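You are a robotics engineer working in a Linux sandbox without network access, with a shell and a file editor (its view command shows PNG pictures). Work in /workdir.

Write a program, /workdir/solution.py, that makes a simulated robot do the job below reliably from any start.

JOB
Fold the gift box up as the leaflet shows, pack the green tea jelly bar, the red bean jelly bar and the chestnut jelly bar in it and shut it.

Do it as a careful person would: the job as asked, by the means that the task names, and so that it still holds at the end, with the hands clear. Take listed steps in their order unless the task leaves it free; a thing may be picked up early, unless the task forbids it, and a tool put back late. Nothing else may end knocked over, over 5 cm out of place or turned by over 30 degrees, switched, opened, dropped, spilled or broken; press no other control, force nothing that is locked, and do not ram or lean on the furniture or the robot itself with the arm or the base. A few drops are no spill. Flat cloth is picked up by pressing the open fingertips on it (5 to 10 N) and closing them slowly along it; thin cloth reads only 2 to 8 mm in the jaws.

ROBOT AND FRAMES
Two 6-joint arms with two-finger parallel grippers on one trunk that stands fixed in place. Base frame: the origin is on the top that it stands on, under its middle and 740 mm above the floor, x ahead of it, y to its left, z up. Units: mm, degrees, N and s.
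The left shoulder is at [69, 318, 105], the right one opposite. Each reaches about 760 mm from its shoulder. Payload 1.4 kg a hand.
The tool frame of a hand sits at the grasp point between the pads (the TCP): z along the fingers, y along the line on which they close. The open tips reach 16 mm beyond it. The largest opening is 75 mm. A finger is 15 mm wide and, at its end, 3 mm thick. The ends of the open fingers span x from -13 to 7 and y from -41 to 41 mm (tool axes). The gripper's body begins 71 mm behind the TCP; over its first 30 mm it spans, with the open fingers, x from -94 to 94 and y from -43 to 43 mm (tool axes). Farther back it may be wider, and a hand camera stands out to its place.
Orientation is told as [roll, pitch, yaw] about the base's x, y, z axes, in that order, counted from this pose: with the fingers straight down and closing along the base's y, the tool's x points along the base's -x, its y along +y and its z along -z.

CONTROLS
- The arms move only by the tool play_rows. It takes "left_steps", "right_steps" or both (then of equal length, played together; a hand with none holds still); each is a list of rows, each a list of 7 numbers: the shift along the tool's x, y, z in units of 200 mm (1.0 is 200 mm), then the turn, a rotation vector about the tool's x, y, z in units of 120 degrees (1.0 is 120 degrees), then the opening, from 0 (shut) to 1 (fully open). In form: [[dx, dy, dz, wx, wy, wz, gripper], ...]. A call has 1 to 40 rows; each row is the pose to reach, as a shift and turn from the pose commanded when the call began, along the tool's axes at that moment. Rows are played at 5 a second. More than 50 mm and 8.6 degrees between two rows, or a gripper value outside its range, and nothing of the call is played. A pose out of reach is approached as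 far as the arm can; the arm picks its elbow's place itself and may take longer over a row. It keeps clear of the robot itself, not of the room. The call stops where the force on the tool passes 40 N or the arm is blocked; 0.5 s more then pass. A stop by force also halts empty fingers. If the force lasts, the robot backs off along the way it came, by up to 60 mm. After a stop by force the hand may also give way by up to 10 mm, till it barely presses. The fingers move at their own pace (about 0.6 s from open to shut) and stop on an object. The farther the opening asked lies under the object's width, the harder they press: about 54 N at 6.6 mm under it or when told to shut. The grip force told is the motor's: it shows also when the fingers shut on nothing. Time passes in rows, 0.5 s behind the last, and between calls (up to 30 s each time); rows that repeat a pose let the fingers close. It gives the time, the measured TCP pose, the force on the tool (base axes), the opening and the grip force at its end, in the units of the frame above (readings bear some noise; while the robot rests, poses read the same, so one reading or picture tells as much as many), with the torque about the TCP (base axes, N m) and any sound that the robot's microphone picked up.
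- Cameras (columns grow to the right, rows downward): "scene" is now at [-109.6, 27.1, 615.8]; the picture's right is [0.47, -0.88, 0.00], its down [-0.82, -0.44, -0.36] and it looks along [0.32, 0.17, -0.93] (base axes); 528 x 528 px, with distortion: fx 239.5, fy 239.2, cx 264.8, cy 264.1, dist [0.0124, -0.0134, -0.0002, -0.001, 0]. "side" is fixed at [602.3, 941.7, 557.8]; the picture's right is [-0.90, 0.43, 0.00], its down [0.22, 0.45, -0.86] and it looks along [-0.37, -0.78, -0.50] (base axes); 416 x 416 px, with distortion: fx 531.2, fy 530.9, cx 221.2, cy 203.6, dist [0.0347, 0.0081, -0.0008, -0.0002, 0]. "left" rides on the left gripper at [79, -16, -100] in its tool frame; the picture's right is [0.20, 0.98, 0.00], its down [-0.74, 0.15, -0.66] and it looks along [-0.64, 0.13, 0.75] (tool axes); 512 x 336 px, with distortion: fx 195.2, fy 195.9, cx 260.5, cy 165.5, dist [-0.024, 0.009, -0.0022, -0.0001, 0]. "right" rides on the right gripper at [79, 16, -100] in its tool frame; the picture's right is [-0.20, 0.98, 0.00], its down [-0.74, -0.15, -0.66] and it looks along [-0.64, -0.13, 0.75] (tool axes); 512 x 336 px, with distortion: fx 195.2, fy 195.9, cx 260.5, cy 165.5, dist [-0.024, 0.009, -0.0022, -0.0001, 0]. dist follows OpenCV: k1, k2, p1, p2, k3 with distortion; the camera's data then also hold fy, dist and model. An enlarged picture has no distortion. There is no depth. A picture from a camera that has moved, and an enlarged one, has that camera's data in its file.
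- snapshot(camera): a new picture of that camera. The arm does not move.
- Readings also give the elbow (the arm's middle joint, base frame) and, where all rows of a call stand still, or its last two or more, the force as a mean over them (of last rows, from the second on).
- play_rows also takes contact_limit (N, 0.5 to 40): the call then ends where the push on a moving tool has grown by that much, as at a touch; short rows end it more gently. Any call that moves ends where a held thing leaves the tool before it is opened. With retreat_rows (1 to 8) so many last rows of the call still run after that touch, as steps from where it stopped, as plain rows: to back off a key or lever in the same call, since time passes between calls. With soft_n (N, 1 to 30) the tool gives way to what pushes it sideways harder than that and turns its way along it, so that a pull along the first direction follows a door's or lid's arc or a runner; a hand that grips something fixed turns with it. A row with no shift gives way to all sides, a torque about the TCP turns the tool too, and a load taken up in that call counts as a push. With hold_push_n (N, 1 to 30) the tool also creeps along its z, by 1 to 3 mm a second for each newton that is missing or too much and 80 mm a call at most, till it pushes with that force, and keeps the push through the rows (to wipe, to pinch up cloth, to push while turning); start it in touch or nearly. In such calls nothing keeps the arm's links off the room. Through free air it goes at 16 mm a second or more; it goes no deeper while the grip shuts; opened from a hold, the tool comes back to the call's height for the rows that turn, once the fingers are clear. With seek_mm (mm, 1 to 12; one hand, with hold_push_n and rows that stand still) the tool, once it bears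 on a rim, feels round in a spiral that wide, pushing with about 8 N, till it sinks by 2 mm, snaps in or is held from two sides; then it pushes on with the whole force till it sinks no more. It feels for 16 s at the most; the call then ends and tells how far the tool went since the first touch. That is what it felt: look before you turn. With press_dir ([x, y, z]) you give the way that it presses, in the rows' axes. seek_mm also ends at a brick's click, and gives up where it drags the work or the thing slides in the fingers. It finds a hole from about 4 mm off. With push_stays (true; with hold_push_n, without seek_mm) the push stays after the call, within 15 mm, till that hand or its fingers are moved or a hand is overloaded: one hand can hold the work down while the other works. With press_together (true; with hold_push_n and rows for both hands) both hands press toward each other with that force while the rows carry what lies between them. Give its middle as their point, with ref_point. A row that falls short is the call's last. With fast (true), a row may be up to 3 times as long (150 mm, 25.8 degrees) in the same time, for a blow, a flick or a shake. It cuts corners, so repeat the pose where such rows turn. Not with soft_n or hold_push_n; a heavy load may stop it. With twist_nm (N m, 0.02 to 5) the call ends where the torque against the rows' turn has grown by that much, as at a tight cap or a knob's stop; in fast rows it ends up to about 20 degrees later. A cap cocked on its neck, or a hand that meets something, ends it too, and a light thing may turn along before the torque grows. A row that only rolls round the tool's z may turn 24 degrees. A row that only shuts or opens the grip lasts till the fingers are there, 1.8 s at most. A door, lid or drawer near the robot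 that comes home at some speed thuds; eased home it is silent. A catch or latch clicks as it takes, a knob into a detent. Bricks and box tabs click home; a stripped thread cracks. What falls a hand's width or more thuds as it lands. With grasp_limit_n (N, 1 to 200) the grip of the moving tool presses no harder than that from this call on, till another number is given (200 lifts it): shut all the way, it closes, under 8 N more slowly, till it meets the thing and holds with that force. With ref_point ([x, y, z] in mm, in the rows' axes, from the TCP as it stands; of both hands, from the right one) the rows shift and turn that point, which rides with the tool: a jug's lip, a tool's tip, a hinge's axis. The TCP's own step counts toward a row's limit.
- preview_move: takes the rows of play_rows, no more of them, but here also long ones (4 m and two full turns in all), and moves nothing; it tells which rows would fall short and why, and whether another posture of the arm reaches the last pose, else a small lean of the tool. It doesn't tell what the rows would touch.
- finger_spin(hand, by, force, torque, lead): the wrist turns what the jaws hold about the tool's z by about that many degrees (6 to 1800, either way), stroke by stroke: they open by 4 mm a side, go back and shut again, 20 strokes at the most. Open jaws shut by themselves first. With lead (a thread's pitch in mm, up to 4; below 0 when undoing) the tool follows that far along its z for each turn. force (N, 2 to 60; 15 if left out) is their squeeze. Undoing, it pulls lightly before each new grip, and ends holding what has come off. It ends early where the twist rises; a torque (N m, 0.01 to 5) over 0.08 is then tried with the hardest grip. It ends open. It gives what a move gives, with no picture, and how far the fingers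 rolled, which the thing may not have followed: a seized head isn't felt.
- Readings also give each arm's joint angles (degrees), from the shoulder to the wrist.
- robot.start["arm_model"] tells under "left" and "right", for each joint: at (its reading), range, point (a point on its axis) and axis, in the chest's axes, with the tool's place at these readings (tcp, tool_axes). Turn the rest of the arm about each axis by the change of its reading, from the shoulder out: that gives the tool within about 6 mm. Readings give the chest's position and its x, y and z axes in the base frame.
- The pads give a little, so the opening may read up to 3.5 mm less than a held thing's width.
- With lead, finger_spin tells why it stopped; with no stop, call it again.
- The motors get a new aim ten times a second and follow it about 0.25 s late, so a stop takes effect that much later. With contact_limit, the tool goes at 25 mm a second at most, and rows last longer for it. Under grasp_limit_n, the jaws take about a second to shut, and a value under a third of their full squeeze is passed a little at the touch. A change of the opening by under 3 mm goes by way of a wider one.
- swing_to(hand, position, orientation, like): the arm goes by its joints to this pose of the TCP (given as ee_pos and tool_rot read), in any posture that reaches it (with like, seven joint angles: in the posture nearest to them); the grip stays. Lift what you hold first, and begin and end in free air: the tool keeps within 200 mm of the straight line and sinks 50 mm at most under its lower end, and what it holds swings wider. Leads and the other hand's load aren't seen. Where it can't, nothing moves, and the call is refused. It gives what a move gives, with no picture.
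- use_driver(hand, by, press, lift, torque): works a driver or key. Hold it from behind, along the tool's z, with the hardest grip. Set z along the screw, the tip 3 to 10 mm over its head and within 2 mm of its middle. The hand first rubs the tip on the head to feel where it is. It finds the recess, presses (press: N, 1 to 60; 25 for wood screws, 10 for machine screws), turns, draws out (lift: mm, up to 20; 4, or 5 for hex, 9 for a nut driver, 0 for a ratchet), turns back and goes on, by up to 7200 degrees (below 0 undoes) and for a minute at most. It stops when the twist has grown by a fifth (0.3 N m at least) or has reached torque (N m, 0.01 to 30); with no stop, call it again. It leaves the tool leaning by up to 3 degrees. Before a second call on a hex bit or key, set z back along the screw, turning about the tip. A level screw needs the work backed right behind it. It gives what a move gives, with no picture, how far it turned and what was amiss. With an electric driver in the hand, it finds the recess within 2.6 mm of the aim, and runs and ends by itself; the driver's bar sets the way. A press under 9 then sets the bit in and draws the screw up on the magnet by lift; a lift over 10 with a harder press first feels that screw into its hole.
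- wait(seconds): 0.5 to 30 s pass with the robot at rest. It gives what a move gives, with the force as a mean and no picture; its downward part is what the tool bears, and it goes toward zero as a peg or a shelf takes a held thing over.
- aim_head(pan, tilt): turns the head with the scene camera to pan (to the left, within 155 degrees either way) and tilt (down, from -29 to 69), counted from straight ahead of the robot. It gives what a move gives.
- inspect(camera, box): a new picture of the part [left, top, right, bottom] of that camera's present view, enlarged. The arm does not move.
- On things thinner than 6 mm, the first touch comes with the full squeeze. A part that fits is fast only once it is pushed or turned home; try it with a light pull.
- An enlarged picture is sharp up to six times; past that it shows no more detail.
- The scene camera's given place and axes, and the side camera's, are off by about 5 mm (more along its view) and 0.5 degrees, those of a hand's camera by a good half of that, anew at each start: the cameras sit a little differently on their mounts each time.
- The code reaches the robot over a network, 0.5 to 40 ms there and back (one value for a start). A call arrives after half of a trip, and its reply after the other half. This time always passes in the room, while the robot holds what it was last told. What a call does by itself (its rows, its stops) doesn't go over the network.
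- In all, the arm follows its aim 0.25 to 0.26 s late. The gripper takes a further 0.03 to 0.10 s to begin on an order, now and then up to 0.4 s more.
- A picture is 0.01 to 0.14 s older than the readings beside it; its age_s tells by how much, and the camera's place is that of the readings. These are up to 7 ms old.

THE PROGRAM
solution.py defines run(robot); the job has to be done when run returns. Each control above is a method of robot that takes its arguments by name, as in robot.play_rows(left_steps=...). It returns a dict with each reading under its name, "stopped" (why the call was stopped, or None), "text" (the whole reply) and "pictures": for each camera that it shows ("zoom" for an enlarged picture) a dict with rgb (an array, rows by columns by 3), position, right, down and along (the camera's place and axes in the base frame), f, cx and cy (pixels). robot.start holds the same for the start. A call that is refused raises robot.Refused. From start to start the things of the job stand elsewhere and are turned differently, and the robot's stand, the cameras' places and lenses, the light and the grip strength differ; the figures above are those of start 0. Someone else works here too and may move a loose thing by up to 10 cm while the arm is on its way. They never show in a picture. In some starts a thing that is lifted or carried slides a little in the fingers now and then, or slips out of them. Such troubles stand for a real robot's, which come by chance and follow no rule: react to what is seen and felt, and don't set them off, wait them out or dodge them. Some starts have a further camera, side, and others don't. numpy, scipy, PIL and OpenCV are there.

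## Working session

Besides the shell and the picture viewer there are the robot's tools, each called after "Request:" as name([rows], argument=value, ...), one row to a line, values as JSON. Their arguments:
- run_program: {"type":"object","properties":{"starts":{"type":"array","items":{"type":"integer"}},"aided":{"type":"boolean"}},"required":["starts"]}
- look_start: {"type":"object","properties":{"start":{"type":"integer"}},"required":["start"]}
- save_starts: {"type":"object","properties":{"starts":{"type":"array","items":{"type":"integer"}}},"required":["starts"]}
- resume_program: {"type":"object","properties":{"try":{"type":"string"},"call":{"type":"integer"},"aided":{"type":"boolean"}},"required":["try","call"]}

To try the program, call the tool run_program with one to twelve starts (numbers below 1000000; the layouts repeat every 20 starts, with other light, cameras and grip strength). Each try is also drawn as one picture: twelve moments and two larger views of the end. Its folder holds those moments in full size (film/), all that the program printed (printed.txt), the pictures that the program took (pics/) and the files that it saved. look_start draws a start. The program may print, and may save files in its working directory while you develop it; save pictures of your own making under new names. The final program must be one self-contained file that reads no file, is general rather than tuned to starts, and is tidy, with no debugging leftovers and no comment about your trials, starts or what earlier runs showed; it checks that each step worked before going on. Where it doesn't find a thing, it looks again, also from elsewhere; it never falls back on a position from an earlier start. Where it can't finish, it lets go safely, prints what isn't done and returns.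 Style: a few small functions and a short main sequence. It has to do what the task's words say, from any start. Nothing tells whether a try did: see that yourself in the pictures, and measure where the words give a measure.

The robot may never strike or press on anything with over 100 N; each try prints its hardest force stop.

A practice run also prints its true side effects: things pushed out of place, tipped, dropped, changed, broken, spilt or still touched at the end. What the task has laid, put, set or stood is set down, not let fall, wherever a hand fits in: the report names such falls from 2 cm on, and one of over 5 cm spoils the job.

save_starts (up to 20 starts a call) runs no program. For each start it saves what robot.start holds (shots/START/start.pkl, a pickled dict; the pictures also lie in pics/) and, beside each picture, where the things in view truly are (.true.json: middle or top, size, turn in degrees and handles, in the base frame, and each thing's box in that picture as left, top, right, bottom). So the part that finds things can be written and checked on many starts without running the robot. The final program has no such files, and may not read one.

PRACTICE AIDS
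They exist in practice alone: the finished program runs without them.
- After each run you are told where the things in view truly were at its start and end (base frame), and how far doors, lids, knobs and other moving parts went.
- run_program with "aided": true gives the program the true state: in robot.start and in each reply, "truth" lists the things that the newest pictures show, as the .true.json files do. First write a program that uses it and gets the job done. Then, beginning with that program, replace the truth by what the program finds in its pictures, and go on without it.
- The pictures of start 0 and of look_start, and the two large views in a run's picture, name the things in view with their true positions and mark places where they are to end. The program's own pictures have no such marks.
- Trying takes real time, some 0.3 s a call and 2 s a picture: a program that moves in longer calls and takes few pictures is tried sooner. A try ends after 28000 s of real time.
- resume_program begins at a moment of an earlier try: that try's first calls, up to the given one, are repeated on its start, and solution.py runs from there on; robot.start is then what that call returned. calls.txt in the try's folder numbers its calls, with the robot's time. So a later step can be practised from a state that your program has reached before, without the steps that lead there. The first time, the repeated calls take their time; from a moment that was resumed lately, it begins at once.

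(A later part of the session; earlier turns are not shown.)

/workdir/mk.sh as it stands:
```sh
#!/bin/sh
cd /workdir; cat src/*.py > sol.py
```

```bash
cd /workdir; cat src/e_bars.py src/f_lid.py; cat dev.py
```

```text
# ---------------------------------------------------------------- the jelly bars

BARS = 'green tea', 'red bean', 'chestnut'


def wrapper_tones(view, name):
    """For each pixel of a hand's picture: how much it has that bar's colour, any bar's (0 to 1), and how white it is.

    The grey gripper at the picture's foot gives the white balance.
    """
    rgb = cv2.GaussianBlur(view.rgb.astype(np.float32), (0, 0), 0.6)
    height, width, _ = rgb.shape
    grey = rgb[-height // 8:-height // 30, width // 3:-width // 3].mean(axis=(0, 1))
    red, green, blue = cv2.split(np.log(rgb * (grey.mean() / grey) + 10))
    colours = np.clip(np.array([np.minimum(green - red, green - blue) - (rgb[..., 0] > 230),
                                np.minimum(red - 2 * green + blue - 0.08, red - green - 0.05),
                                np.minimum(green - blue - np.abs(red - green) - 0.16, red - green + 0.08)]) / 0.12, 0, 1)
    return cv2.merge([colours[BARS.index(name)], colours.max(axis=0), np.minimum(green, blue)])


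def bar_scores(colour, any_colour, white):
    """For each point of a view from above, how well a bar along the rows fits there.

    A bar is a white label between two coloured ends or, if it has tumbled, a plain block of the colour.
    """
    def mean(image, x, y, *size):
        return np.roll(cv2.blur(image, size), (-y, -x), (0, 1))

    edges = [mean(white, 24 * x, 9 * y, *size) - mean(white, 28 * x, 13 * y, *size)
             for x, y, size in ((1, 0, (3, 17)), (-1, 0, (3, 17)), (0, 1, (43, 3)), (0, -1, (43, 3)))]
    label = (sum(edges) - np.max(edges, axis=0)) / 3 * np.maximum(1 - 2 * mean(any_colour, 0, 0, 49, 17), 0)
    ends = np.minimum(mean(colour, 33, 0, 9, 25), mean(colour, -33, 0, 9, 25))
    ground = np.max([mean(colour, side * x, side * y, *size) for side in (1, -1)
                     for x, y, size in ((60, 0, (9, 61)), (0, 38, (121, 9)))], axis=0)
    return np.maximum(label * np.minimum(2 * ends, 1), mean(colour, 0, 0, 79, 21) - 2 * ground - 0.45)


def find_bar(view, name, near, reach):
    """The bar's place within reach of a point, or None."""
    half = reach + 65
    xs, ys = np.meshgrid(*[np.arange(-half, half + 1.0)] * 2)
    pixels = view.pixels(np.dstack([near[0] + xs, near[1] + ys, 0 * xs + 21]))
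    tones = sample(wrapper_tones(view, name), pixels)
    tones[~view.inside(pixels), 0] = 0.3
    matches = []
    for yaw in range(0, 180, 3):
        turned = cv2.warpAffine(tones, cv2.getRotationMatrix2D((half, half), yaw, 1), xs.shape, borderMode=cv2.BORDER_REPLICATE)
        _, score, _, spot = cv2.minMaxLoc(bar_scores(*cv2.split(turned))[65:-65, 65:-65])
        matches.append((score, *Frame(*near[:2], yaw).at(LEFT, *np.subtract(spot, reach), 0)[:2], yaw))
    score, *place = max(matches)
    find_bar.last = score, place
    return Frame(*place) if score > 0.42 else None


def clear_of_lid(bench, ways):
    corners = vec((0, 0, 0), (-94, 43, -90), (-94, -43, -90), (104, 35, -116), (104, -35, -116))
    x, y, _ = ((np.vstack([way.point + corners @ way.axes.T for way in ways]) - bench.box.origin) @ bench.box.axes).T
    return ((x < 45) | (np.abs(y) > 145)).all()


def sight_bar(bench, name, near, reach):
    return find_bar(hand_view(bench.arms[LEFT], *bench.hand_picture(LEFT)), name, near, reach)


def search_bar(bench, name, places):
    """Look for the bar about each of the places, from one side after another."""
    for near in places:
        for camera, ahead in product((180, 90, -90, -20), (0, 65, -65)):
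            way = Frame(*near[:2], camera).way(LEFT, (-ahead, 0, 115), camera=0, width=70)
            if bench.arms[LEFT].room(way) > 4 and clear_of_lid(bench, ways := bench.swing(LEFT, way)):
                with suppress(Trouble):
                    bench.go(LEFT, *ways, rest=2)
                    if bar := sight_bar(bench, name, near, 200):
                        return bar
        bench.aside(LEFT)
    raise Trouble('the bar is not to be seen')


def bar_grip(bench, bar):
    """The waypoint, lean and shift along the bar that leave the arm room, its wrist leaning to the camera's side."""
    def worth(choice):
        way, lean, shift = choice
        ways = way, way.moved((0, 0, 70))
        return min(*map(bench.arms[LEFT].room, ways), 12) + lean / 6 - shift / 3 + 50 * clear_of_lid(bench, ways)

    return max(((Frame(bar.x, bar.y, bar.yaw + flip).way(LEFT, (shift, 0, 9), (-lean, 0), 180, 56), lean, shift)
                for flip in (0, 180) for lean in (27, 18, 9, 0, -9) for shift in (0, 12)), key=worth)


def check_grip(bench):
    if not 13 < bench.width(LEFT) < 35:
        raise Trouble('the bar is not in the fingers')


def pick_bar(bench, name, bar):
    """Look at the bar once more from just above it and take it gently; returns the grip's lean and shift."""
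    for _ in range(3):
        bench.go(LEFT, *bench.swing(LEFT, bar_grip(bench, bar)[0].moved((0, 0, 70))), rest=2)
        former, bar = bar, sight_bar(bench, name, bar.origin, 130) or bar
        if np.linalg.norm(bar.origin - former.origin) < 15:
            break
    way, lean, shift = bar_grip(bench, bar)
    if abs(bar.y - bench.box.y) < 95:
        way = way.opened(43)
    bench.go(LEFT, way.moved((0, 0, 50)), way, step=15, rest=1)
    bench.go(LEFT, way.opened(0), step=75, rest=7, grasp_limit_n=5)
    check_grip(bench)
    bench.carrying = True
    bench.go(LEFT, way.opened(0).moved((0, 0, 42)), step=20)
    return lean, shift


def set_down(bench, way, height):
    """Lower the bar straight from that height to a waypoint and let it go."""
    bench.go(LEFT, way.moved((0, 0, height)), step=25, rest=1)
    bench.go(LEFT, way, step=10, rest=1)
    check_grip(bench)
    bench.carrying = False
    bench.go(LEFT, way.opened(38), step=75, rest=3, grasp_limit_n=200)
    bench.go(LEFT, way.opened(38).moved((0, 0, 25)), way.opened(38).drawn(85))


def lay_bar(bench, name, bar):
    """Carry the bar round the lid and lay it in the box, clear of the tuck's place at the front wall.

    The wrist has to lean away from the lid, so a bar that was gripped otherwise is taken anew beside the box.
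    """
    lean, shift = pick_bar(bench, name, bar)
    if bar.y > bench.box.y + 230:
        bench.go(LEFT, *bench.swing(LEFT, Frame(bench.box.x, 0, 0).way(LEFT, (5, 270, 50), (-5, 0), 180)), step=30)
    if bar.y > bench.box.y + 130:
        if lean < 18 or shift:
            beside = Frame(bench.box.x, min(bench.box.y + 200, 205), 0)
            set_down(bench, beside.way(LEFT, (shift, 0, 6), (-lean, 0), 180), 44)
            pick_bar(bench, name, beside)
        bench.go(LEFT, bench.way(LEFT, -10, 170, 50, lean=(-24, 0), camera=180), step=30)
    way = bench.way(LEFT, 8, free_places(bench.packed.values())[0], 8, lean=(-31, 0), camera=180)
    bench.go(LEFT, bench.ways[LEFT].moved((0, 0, 30)), way.moved(bench.box.along(LEFT, -14, 0, 72)), step=30)
    set_down(bench, way, 62)


def free_places(spans):
    """Places across the box for more bars, beside the spans that bars take up."""
    places, spans = [], list(spans)
    for y in (*range(-45, 61, 3), *range(-48, -61, -3)):
        if all(y < low - 26 or y > high + 26 for low, high in spans):
            places.append(y)
            spans.append((y - 14, y + 14))
    return places


def make_room(bench):
    """Slide the box away from a bar that lies against it."""
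    hold(bench, RIGHT, work_place(bench, 76, bench.box.y - 55))
    let_go(bench, RIGHT)
    bench.aside(RIGHT)
    bench.look()


def pack(bench, name):
    """Bring the bar into the box, and see that it lies clear of the tuck and the wings and leaves room for the rest."""
    places = [bench.tray, bench.box.origin, bench.box.at(LEFT, 0, 200, 0)]
    for _ in range(6):
        bar = search_bar(bench, name, places)
        corners = vec(*[bar.at(LEFT, x, y, 0) for x in (-41, 41) for y in (-15, 15)])
        xs, ys, _ = ((corners - bench.box.origin) @ bench.box.axes).T
        packed = {**bench.packed, name: (ys.min(), ys.max())}
        if -47 < xs.min() and xs.max() < 63 and np.abs(ys).max() < 85 and len(free_places(packed.values())) + len(packed) > 2:
            bench.packed = packed
            return
        try:
            if 95 < ys.mean() < 150:
                bench.aside(LEFT)
                make_room(bench)
            lay_bar(bench, name, bar)
        except Trouble as trouble:
            print(f'The {name} bar is looked for again: {trouble}')
            open_hand(bench, LEFT)
        places = [bench.ways[LEFT].point, bar.origin, bench.box.origin, bench.tray]
    raise Trouble('the bar is not in the box')


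# ---------------------------------------------------------------- the lid

def on_lid(tilt, along, ahead):
    """X and z of a point so far along the lid and ahead of it, the lid tilted forward from upright."""
    c, s = cos_sin(tilt)
    return 57 - along * s - ahead * c, 52.5 + along * c - ahead * s


def lid_tilt(bench):
    return bench.angles['back'] + bench.angles['lid'] - 90


def wing_way(bench, hand, angle):
    """One finger sweeps the wing round; the jaws open so that the other gets behind the lid, then pinch."""
    (c, s), at = cos_sin(angle), ramp(angle, (-20, 20, 55, 85, 120, 150, 180))
    gap, push, reach = at(8, 7, 6, 5, 3, 1, 1), at(0, 2.5, 3, 3.3, 3.3, 2, 0), at(28, 28, 26, 24, 25, 25, 23)
    x, z = on_lid(lid_tilt(bench) + at(0, 9, 6, 1, -4, -3, 0), at(41, 41, 46, 51, 51, 51, 51), reach * s - gap * c)
    return bench.way(hand, x, 88 + reach * c + gap * s, z, lean=(at(8, 5, 0, -3, -3, -2, 0), at(55, 55, 62, 70, 70, 70, 70)),
                     camera=at(180, 170, 130, 92, 90, 90, 90), width=at(0, 0, 0, 44, 44, 28, 0),
                     force=(-push * c, -push * s, 0), pad=-1)


def fold_wing(bench, hand):
    hold(bench, OTHER[hand], work_place(bench, 76))
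    behind = wing_way(bench, hand, -20)
    bench.go(hand, behind.moved(bench.box.along(hand, 0, 60, 20)), behind)
    bench.go(hand, *[wing_way(bench, hand, a) for a in (0, 20, 40, 55, 70, 85)], step=14)
    bench.go(hand, *[wing_way(bench, hand, a) for a in (100, 120, 135, 150)], step=14)
    bench.go(hand, wing_way(bench, hand, 165), wing_way(bench, hand, 180), step=10, rest=5)
    back = [wing_way(bench, hand, a).moved() for a in (150, 120, 85)]
    bench.go(hand, *back, back[-1].drawn(70), step=20)
    let_go(bench, OTHER[hand])


def lid_pose(bench, hand, tilt, along, ahead, y, pitch, lean, **more):
    x, z = on_lid(tilt, along, ahead)
    return bench.way(hand, x, y, z, lean=(0, lean), pitch=pitch, **more)


def fold_tuck(bench, hand):
    """Grip the tuck by its edge and bend it forward, leaning the lid back so that the wrist can follow."""
    def grip(tilt, angle, width=0):
        c, s = cos_sin(angle)
        return lid_pose(bench, hand, tilt, 109.5 + 28 * c, 28 * s, 15, tilt + angle, 38, width=width)

    hold(bench, OTHER[hand], work_place(bench, 82, -40))
    way = grip(lid_tilt(bench), 4, 56)
    bench.go(hand, way.drawn(70).moved(bench.box.along(hand, 0, 70, -25)), way.drawn(40), way)
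    bench.go(hand, way.opened(0), rest=2)
    bench.go(hand, *[grip(*a) for a in ((-8, 30), (-18, 60), (-30, 90), (-42, 118), (-52, 137))], step=15, rest=10)
    bench.go(hand, *[grip(*a) for a in ((-40, 112), (-30, 90), (-21, 73))], step=20)
    bench.go(hand, grip(-21, 73, 34), rest=1)
    bench.go(hand, grip(-21, 73, 34).drawn(50))
    let_go(bench, OTHER[hand])


def nest_way(bench, hand, tilt, angle, above=0, gap=0, push=3.5):
    """The near finger on the tuck, bent by the angle, and the far finger on the lid."""
    (c, s), pitch = cos_sin(angle), np.interp(tilt, (-25, 15, 75), (-8, -10, 36))
    along, ahead, (rise_c, rise_s) = 110.5 + 30 * c + 1.5 * s, 30 * s - 1.5 * c, cos_sin(pitch - tilt)
    x, z = -push * vec(*cos_sin(tilt + angle)) - 1.3 * (tilt > 10) * vec(*cos_sin(tilt))
    return lid_pose(bench, hand, tilt, along + (5 + above) * rise_c, ahead + (5 + above) * rise_s, 5, pitch, 45,
                    width=(ahead + 1.5) / rise_c + gap, pad=-1, force=(x, 0, z))


def shut_lid(bench, hand):
    """Lower the lid with its tuck held bent, while the other hand backs the box, and press it home."""
    holder, tilt = OTHER[hand], lid_tilt(bench)

    def backing(x, y, z, push=0):
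        return bench.way(holder, x, y, z, lean=(6, 56), camera=182, force=(0, 0, -push))

    def far(tilt, width, pitch, push):
        return lid_pose(bench, hand, tilt, 76, -5, 5, pitch, 40, width=width, pad=1, force=(0, 0, -push))

    hold(bench, holder, work_place(bench, 82, -40))
    above = nest_way(bench, hand, tilt, 73, 22, 25, 0)
    bench.go(hand, above.moved(bench.box.along(hand, -30, 30, 15)), above)
    bench.go(hand, *[nest_way(bench, hand, *a) for a in (
        (tilt, 73, 0, 22, 0.5), (tilt + 10, 84, 0, 18, 2), (tilt + 20, 98, 0, 12), (5, 110, 0, 6))], step=12)
    let_go(bench, holder)
    bench.move({hand: [nest_way(bench, hand, 12, 112)], holder: [
        bench.way(holder, 0, 190, 90, lean=(0, 35), camera=150), backing(85, 155, 50), backing(82, 30, 16), backing(68, 25, 12)]})
    bench.go(holder, backing(67, 25, 4), backing(67, 25, 2, 10), step=10, rest=1)
    bench.go(hand, *[nest_way(bench, hand, a, 114) for a in (28, 40, 50, 58, 66, 75)], step=12)
    way = bench.ways[hand]
    bench.ways[hand] = replace(way, point=way.point + SIDE[hand] * way.width * way.axes[:, 1], pad=SIDE[hand])
    bench.go(hand, far(76, 42, 15, 1.5), far(79, 62, 6, 2), far(85, 70, 4, 2), far(91, 70, 4, 4), step=10, rest=2)
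    bench.call('wait', seconds=6)
    bench.move({hand: [bench.ways[hand].drawn(60)],
                holder: [backing(67, 25, 6), backing(82, 30, 16), backing(85, 155, 50)]}, step=20)
"""dev wrapper: logs truth against vision, saves states and looks; resumes by clock"""
import sys,glob,pickle,os,time,traceback,shutil
import numpy as np
import sol
from sol import *
np.set_printoptions(precision=1,suppress=True,linewidth=200)
def name(n):
    n=n.replace('gift box ','')
    for a,b in (('outer wall','side'),('wall top','rim'),('inner wall','lining'),('lid wing','wing'),('tuck flap','tuck'),(' wall','')): n=n.replace(a,b)
    return n
def sh(n): return n.replace('left ','L').replace('right ','R').replace('front ear','fe').replace('back ear','be').replace('lining','lin')
class Dev(Bench):
    n=0; gauge=None; cheat=False; known=None; step=''; verbose=(); cams={}
    def call(s,control,**kw):
        r=super().call(control,**kw); s.n+=1
        if r['stopped']: s.stops=getattr(s,'stops',0)+1; print(f'  !#{s.n}',r['stopped'][:90])
        for l in r['text'].splitlines():
            if 'heard' in l or 'out of reach' in l: print(f' !#{s.n}',l[:230],end='')
        if s.known is None: s.known={}
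        s.fresh={name(t['name']):t for t in r.get('truth',[])} or getattr(s,'fresh',{}); s.known.update(s.fresh)
        return r
    def tbox(s):
        t=s.known.get('gift box')
        if not t: return None
        f=Frame(*t['centre'][:2],s.box.yaw+(t['yaw']+90-s.box.yaw+90)%180-90)
        if s.gauge is None: s.gauge=(s.box.x-f.x,s.box.y-f.y,0); print(' gauge',np.array(s.gauge[:2]),'edge',s.edge,end='')
        return Frame(f.x+s.gauge[0],f.y+s.gauge[1],f.yaw)
    def tang(s): return {n:t['now'] for n,t in s.known.items() if 'now' in t}
    def zoom(s,*a):
        s.last=super().zoom(*a); return s.last
    def go(s,hand,*ways,**o):
        super().go(hand,*ways,**o); f=sys._getframe(1).f_code.co_name
        if f in s.verbose: s.rep(f'{f[:14]}:{sys._getframe(1).f_lineno}',hand)
    def peek(s,half=130,at=(0,0,30),cam='side',hand=LEFT):
        c=s.cams.get(cam)
        if c is None: c=s.call('snapshot',camera=cam)['pictures'][cam]
        s.cams={**s.cams,cam:c}; v=View(c); P=s.box.at(hand,*at); k=half*c['f']/((P-v.eye)@v.axes[:,2]); u=np.clip(v.pixels(P),k,vec(*v.rgb.shape[1::-1])-k)
        s.call('inspect',camera=cam,box=[int(x) for x in (*u-k,*u+k)])
    def look(s,expected=()):
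        prior=s.box,dict(s.angles); err=None
        try: super().look(expected)
        except Trouble as e: err=e
        t=s.tbox(); A=s.tang()
        pickle.dump(dict(picture=s.last.picture,levelling=s.levelling,prior=prior,expected=expected,box=t,angles=A,fresh=list(s.fresh),step=s.step,tilt=s.known.get('gift box',{}).get('tilt')),open(f'look{s.n:03d}.pkl','wb'))
        ns=[n for n in PANELS if n in (expected or ()) or (n in('front','back','lid') and s.angles['back']>20)]
        print(f' #{s.n} look{"FAILED" if err else ""} ({s.box.x:.0f},{s.box.y:.0f},{s.box.yaw:.0f})',f'err({s.box.x-t.x:.0f},{s.box.y-t.y:.0f},{s.box.yaw-t.yaw:.0f})'.replace('-0','0') if t else '',*[f"{sh(n)}={s.angles.get(n,0):.0f}"+(f"/{A[n]:.0f}" if n in s.fresh else '') for n in ns])
        if err and not s.cheat: raise err
        if s.cheat and t: s.box=t; s.angles.update({n:a for n,a in A.items() if n in s.fresh})
    def rep(s,tag,*hands):
        t=s.tbox() if s.gauge else None; f=t or s.box; T=s.known.get('gift box',{})
        def tip(h):
            w=s.where(h); p=w.point+w.axes[:,1]*s.ways[h].pad*s.width(h)/2
            return f"{h[0]}{(f.axes.T@(p-f.origin)*(1,SIDE[h],1)).round()} F{(f.axes.T@s.reading[h+'_force']*(1,SIDE[h],1)).round()}"+(f' w{s.width(h):.0f}' if s.width(h)>1 else '')
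        print(f" #{s.n} {tag}",*map(tip,hands),f"box({t.x:.0f},{t.y:.0f},{t.yaw:.0f}|{T['tilt']})" if t else '',*[f"{sh(n)}={t['now']:.0f}" for n,t in sorted(s.fresh.items()) if abs(t.get('now',0))>2.5 and not('ear' in n and 86<t['now']<92)])
    def save(s,index):
        state={k:v for k,v in s.__dict__.items() if k not in('robot','last')}
        pickle.dump((index,state),open(f"st_{s.reading['clock']:.1f}.pkl",'wb'))
_fe=sol.fit_errors
def fe(arm,card,sights):
    n=_fe(arm,card,sights); print(' cal',arm.offsets[3:],n,end=''); pickle.dump((arm,card,sights),open(f'cal{int(arm.joint_points[0,1]>0)}.pkl','wb')); return n
sol.fit_errors=fe
_fb=sol.find_bar; B=[None]
def fb(view,name,near,reach):
    b=B[0]; T={n[:-10]:Frame(t['centre'][0]+b.gauge[0],t['centre'][1]+b.gauge[1],t['yaw']) for n,t in b.known.items() if 'jelly' in n}
    pickle.dump(dict(picture=view.picture,eye=view.eye,axes=view.axes,bars=T,name=name,near=near,reach=reach,box=b.box),open(f'bar{b.n:03d}.pkl','wb'))
    f=_fb(view,name,near,reach); t=T.get(name)
    print(f' #{b.n}',(f'({f.x:.0f},{f.y:.0f})'+(f'err({f.x-t.x:.0f},{f.y-t.y:.0f},{(f.yaw-t.yaw+90)%180-90:.0f})' if t else '')).replace('-0','0') if f else 'none',end='')
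    return f
sol.find_bar=fb
def run(robot,stop=99,cheat=False,steps=None,source='*',first=None,verbose=()):
    steps=steps or sol.STEPS; index=0; shutil.copy('/workdir/sol.py','sol_used.py')
    if robot.start['clock']>0.5:
        c=robot.start['clock']; fs=[f for f in sorted(glob.glob(f'/workdir/runs/{source}/st_*.pkl')) if abs(float(f.split('st_')[-1][:-4])-c)<.15]
        index,state=pickle.load(open(fs[-1],'rb')); b=Dev.__new__(Dev); b.__dict__.update(state); b.robot=robot; print('from',fs[-1],len(fs))
        if first is not None: index=first
    else: b=Dev(robot)
    b.cheat=cheat; B[0]=b; b.verbose=verbose
    for i in range(index,min(stop,len(steps))):
        st=steps[i]; b.step=(st if callable(st) else st[1]).__name__; b.save(i); print(f"== {i} {b.step} (call {b.n}, {b.reading['clock']:.0f} s)",end='')
        try: st(b) if callable(st) else sol.see_to(b,*st)
        except (Trouble,robot.Refused) as e:
            print('TROUBLE',e,[f'{f.name}:{f.lineno}' for f in traceback.extract_tb(e.__traceback__)[1:5]]); b.rep('at',*HANDS); return
    b.save(i+1); print(f"== end (call {b.n}, {b.reading['clock']:.0f} s) clicks {b.clicks}")
```

```bash
cd /workdir; cat src/b_card.py
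```

```text
# ---------------------------------------------------------------- the card and how it is seen

def card_panels():
    """For each panel of the flat card: its parent, a point on its crease, the crease's axis, its outline."""
    def both(half):
        return half + [(x, -y) for x, y in reversed(half)]

    panels = {
        'floor': (None, (0, 0), (0, 0), both([(56, 95.5), (-56, 95.5)])),
        'front': ('floor', (-56, 0), (0, 1), both([(-56, 93), (-107.5, 93), (-107.5, 10.5), (-100, 7.5), (-97, 1)])),
        'back': ('floor', (56, 0), (0, -1), both([(56, 93), (107.5, 93)])),
        'lid': ('back', (107.5, 0), (0, -1), both([(107.5, 88), (216, 88)])),
        'tuck': ('lid', (216, 0), (0, -1), both([(216, 83), (241, 83), (252, 80), (260, 72), (263, 61)])),
    }
    ear = [(58, 93), (58, 141), (62, 144.5), (90.5, 144.5), (104, 120), (106, 93)]
    wing = [(109.5, 88), (110.5, 94), (114, 101), (121, 109), (131, 117), (143, 124.5), (155, 131), (196, 131), (212, 88)]
    for hand, side in SIDE.items():
        for name, parent, outline in (
                ('front ear', 'front', [(-x, y) for x, y in ear]), ('back ear', 'back', ear), ('wing', 'lid', wing),
                ('side', 'floor', [(56.5, 95.5), (56.5, 147), (-56.5, 147), (-56.5, 95.5)]),
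                ('rim', f'{hand} side', [(54, 147), (53.7, 152), (-53.7, 152), (-54, 147)]),
                ('lining', f'{hand} rim', [(53.7, 152), (51, 202), (-51, 202), (-53.7, 152)])):
            outline = [(x, side * y) for x, y in outline]
            panels[f'{hand} {name}'] = parent, (0, outline[0][1]), (side, 0), outline
    return panels


def card_tables():
    """A map of the flat card (two pixels to the mm) and points along its panels' outlines."""
    chart, samples = np.full((1200, 1200), 255, np.uint8), []
    for index, (*_, outline) in enumerate(PANELS.values()):
        corners = np.array(outline, float)
        cv2.fillPoly(chart, [np.int32(corners * 2 + 600)], index)
        for a, b in zip(corners, np.roll(corners, -1, axis=0)):
            count = int(np.linalg.norm(b - a) / 4)
            samples += [(index, *a + (b - a) * (k + 0.5) / count, 1, *unit(b - a), 0) for k in range(count)]
    samples = np.array(samples)
    return chart, samples[:, 0].astype(int), samples[:, 1:4], samples[:, 4:]


PANELS = card_panels()
CHART, EDGE_PANEL, EDGE_POINT, EDGE_DIRECTION = card_tables()


def fold(angles):
    """Turn and shift of every panel of the card folded by these angles."""
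    placed = {None: (np.eye(3), np.zeros(3))}
    creases = turn([vec(*axis, 0) * angles.get(name, 0) for name, (_, _, axis, _) in PANELS.items()])
    for (name, (parent, point, _, _)), crease in zip(PANELS.items(), creases):
        (axes, shift), point = placed[parent], vec(*point, 1)
        placed[name] = axes @ crease, shift + axes @ (point - crease @ point)
    return [np.array([placed[name][k] for name in PANELS]) for k in (0, 1)]


def first_panel(eye, points, turns, shifts):
    """The first panel on the line of sight through each point, or -1."""
    eyes = np.einsum('kji,kj->ki', turns, eye - shifts)[:, None]
    rays = np.einsum('kji,nj->kni', turns, points - eye)
    depth = (1 - eyes[..., 2]) / (rays[..., 2] + 1e-9)
    spot = np.clip((eyes + depth[..., None] * rays) * 2 + 600.5, 0, 1199).astype(int)
    hit = (CHART[spot[..., 1], spot[..., 0]] == np.arange(len(turns))[:, None]) & (depth > 0)
    return np.where(hit.any(axis=0), np.where(hit, depth, np.inf).argmin(axis=0), -1)


def edges_in_sight(eye, angles):
    """The edges that show from the eye: panel, flat point, flat point just outside, whether it is an outline."""
    turns, shifts = fold(angles)
    axes = turns[EDGE_PANEL]
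    points = np.einsum('nij,nj->ni', axes, EDGE_POINT) + shifts[EDGE_PANEL]
    across = unit(np.cross(points - eye, np.einsum('nij,nj->ni', axes, EDGE_DIRECTION)))
    one, two = (first_panel(eye, points + gap * across, turns, shifts) for gap in (2.5, -2.5))
    beyond = np.where(one == EDGE_PANEL, two, one)
    across = np.einsum('nji,nj->ni', axes, across * np.where(one == EDGE_PANEL, -1, 1)[:, None])
    facing = turns[:, :, 2] * np.sign(((eye - shifts) * turns[:, :, 2]).sum(axis=1))[:, None]
    bent = (facing[EDGE_PANEL] * facing[beyond]).sum(axis=1) < 0.8
    steep = unit(eye - points)[:, 2] > 0.38
    seen = ((one == EDGE_PANEL) != (two == EDGE_PANEL)) & ((beyond < 0) | bent) & steep
    flat = EDGE_POINT + np.sign(across) * vec(0, 0, 1) * (beyond < 0)[:, None]
    return EDGE_PANEL[seen], flat[seen], (flat + across)[seen], beyond[seen] < 0


class View:
    """A picture with its camera; tone holds how card-like (not wood-like) and how bright each pixel is."""

    def __init__(self, picture, shading=1):
        self.picture, self.rgb = picture, picture['rgb']
        self.eye = np.array(picture['position'], float)
        self.axes = Rotation.from_matrix(np.array([picture[k] for k in ('right', 'down', 'along')]).T).as_matrix()
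        red, green, blue = cv2.split(np.log(self.rgb.astype(np.float32) + 12))
        pale, bright = (green + blue) / 2 - red, (red + green + blue) / 3
        dark = cv2.erode(cv2.GaussianBlur(bright, (0, 0), 1), np.ones((3, 3))) < np.percentile(bright, 85) - 0.9
        pale[dark] = np.percentile(pale[~dark], 90)
        self.tone = cv2.merge([pale, shading * bright])

    def correct(self, change, pivot, shift):
        self.eye, self.axes = pivot + change @ (self.eye - pivot) + shift, change @ self.axes
        return self

    def pixels(self, points):
        local = (points - self.eye) @ self.axes
        x, y = (local[..., k] / np.maximum(local[..., 2], 0.45 * np.linalg.norm(local, axis=-1)) for k in (0, 1))
        k1, k2, p1, p2, k3 = self.picture.get('dist', [0] * 5)
        r = x * x + y * y
        scale = 1 + r * (k1 + r * (k2 + r * k3))
        x, y = x * scale + 2 * p1 * x * y + p2 * (r + 2 * x * x), y * scale + 2 * p2 * x * y + p1 * (r + 2 * y * y)
        f = self.picture['f']
        return np.stack([f * x + self.picture['cx'], self.picture.get('fy', f) * y + self.picture['cy']], axis=-1)

    def inside(self, pixels):
        return ((pixels > 4) & (pixels < vec(*self.rgb.shape[1::-1]) - 5)).all(axis=-1)


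def sample(image, pixels):
    return cv2.remap(image, pixels.astype(np.float32), None, cv2.INTER_LINEAR, borderMode=cv2.BORDER_REPLICATE)


def edge_strength(change, outline):
    """How much a change of tone across an edge, from inside to outside, looks like the card's (0 to 1)."""
    power = (np.maximum(-change[..., 0], 0) * outline / 0.06) ** 2 + (change[..., 1] / 0.3) ** 2
    return power / (1 + power)


class CardFit:
    """The card's model laid on a view.

    Its state is a turn about the pivot, a shift, and the angles of the loose creases.
    """

    def __init__(self, view, frame, angles, pivot, spread, loose=None):
        self.view, self.frame, self.pivot, self.given, self.loose = view, frame, pivot, angles, loose or {}
        self.spread = vec(*spread, *self.loose.values())
        self.state = np.zeros(len(self.spread))
        self.information, self.quality = None, 0

    def angles(self, state):
        return {**self.given, **{name: self.given[name] + change for name, change in zip(self.loose, state[6:])}}

    def to_world(self, points, states):
        points = points @ self.frame.axes.T + self.frame.origin - self.pivot
        return points @ np.swapaxes(turn(states[..., :3]), -1, -2) + self.pivot + states[..., None, 3:6]

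    def edges(self, state):
        eye = self.pivot + (self.view.eye - self.pivot - state[3:6]) @ turn(state[:3])
        return edges_in_sight((eye - self.frame.origin) @ self.frame.axes, self.angles(state))

    def project(self, panels, flat, state, poses=None):
        turns, shifts = fold(self.angles(state))
        points = np.einsum('nij,nj->ni', turns[panels], flat) + shifts[panels]
        return self.view.pixels(self.to_world(points, state if poses is None else poses))

    def scores(self, tone, gap, state, poses, every=1):
        """The summed edge strength with the card in each of these poses."""
        panels, flat, outer, outline = (part[::every] for part in self.edges(state))
        normal = gap * unit(self.project(panels, outer, state) - self.project(panels, flat, state))
        pixels = self.project(panels, flat, state, poses)
        strength = edge_strength(sample(tone, pixels + normal) - sample(tone, pixels - normal), outline)
        return ((strength - 0.15) * self.view.inside(pixels)).sum(axis=-1)

    def search(self, count):
        """Find the pose roughly, among random ones and then among ever nearer neighbours of the best."""
        random, tone = np.random.default_rng(0), cv2.GaussianBlur(self.view.tone, (0, 0), 2.5)
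        poses = self.state[:6] + random.normal(size=(count, 6)) * self.spread[:6] * 0.8
        for shrink in 0.3 * 0.65 ** np.arange(7):
            scores = np.concatenate([self.scores(tone, 3.5, self.state, part, 2)
                                     for part in np.array_split(poses, len(poses) // 2000 + 1)])
            best = poses[np.argsort(-scores)[:20]]
            scatter = np.minimum(self.spread[:6], vec(8, 8, 8, 25, 25, 25)) * shrink
            poses = np.vstack([best, best[random.integers(20, size=300)] + random.normal(size=(300, 6)) * scatter])
        self.state[:6] = best[0]
        return self

    def scan(self):
        """Try each loose crease in turn at all the angles that it may have."""
        tone = cv2.GaussianBlur(self.view.tone, (0, 0), 1.8)
        for index, (name, doubt) in enumerate(self.loose.items(), 6):
            angles = np.arange(-50 if name == 'lid' else 0, 91 if name.endswith(('front', 'back', 'side')) else 112, 2.5)
            states = [np.r_[self.state[:index], change, self.state[index + 1:]]
                      for change in [0, *angles - self.given[name]] if abs(change) < 2.5 * doubt]
            self.state = max(states, key=lambda state: self.scores(tone, 3, state, state[None, :6])[0]
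                             - (state[index] / doubt) ** 2 / 2)
        return self

    def refine(self):
        """Pull the model's edges onto the strongest edges near them."""
        tone = cv2.GaussianBlur(self.view.tone, (0, 0), 0.7)
        for reach in (6, 5, 4, 3, 3, 2.5):
            panels, flat, outer, outline = self.edges(self.state)
            pixels = self.project(panels, flat, self.state)
            normal = unit(self.project(panels, outer, self.state) - pixels)
            steps = np.arange(-reach - 2, reach + 2.1, 0.25)
            profile = sample(tone, pixels[:, None] + steps[:, None] * normal[:, None])
            slope = gaussian_filter1d(profile, 3, axis=1, order=1)[:, 8:-8]
            strength = edge_strength(14 * slope, outline[:, None])
            peak, inside = strength.argmax(axis=1), self.view.inside(pixels)
            found = strength.max(axis=1) * inside * (peak > 0) * (peak < strength.shape[1] - 1)
            target = pixels + steps[8 + peak, None] * normal

            def miss(state):
                return ((self.project(panels, flat, state) - target) * normal).sum(axis=1)

            before = miss(self.state)
            jacobian = np.stack([(miss(self.state + nudge / 100) - before) * 100 for nudge in np.eye(len(self.state))], 1)
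            for _ in range(3):
                error = miss(self.state)
                weight = found / (1 + (5 * error / reach) ** 2)
                self.information = jacobian.T @ (weight[:, None] * jacobian) + np.diag(self.spread ** -2)
                pull = jacobian.T @ (weight * error) + self.state / self.spread ** 2
                self.state = self.state - np.linalg.solve(self.information, pull)
        self.quality = ((found > 0.15) & (np.abs(error) < 1.5)).sum() / max(inside.sum(), 60)
        return self

    def found_frame(self):
        origin, ahead = self.to_world(vec((0, 0, 0), (1, 0, 0)), self.state)
        return Frame(*origin[:2], np.degrees(np.arctan2(*(ahead - origin)[1::-1])))
```

```bash
cd /workdir; ./mk.sh; cat solution.py
```

```text
import sys; sys.path.insert(0,'/workdir')
import dev
def run(robot):
    dev.run(robot)
```

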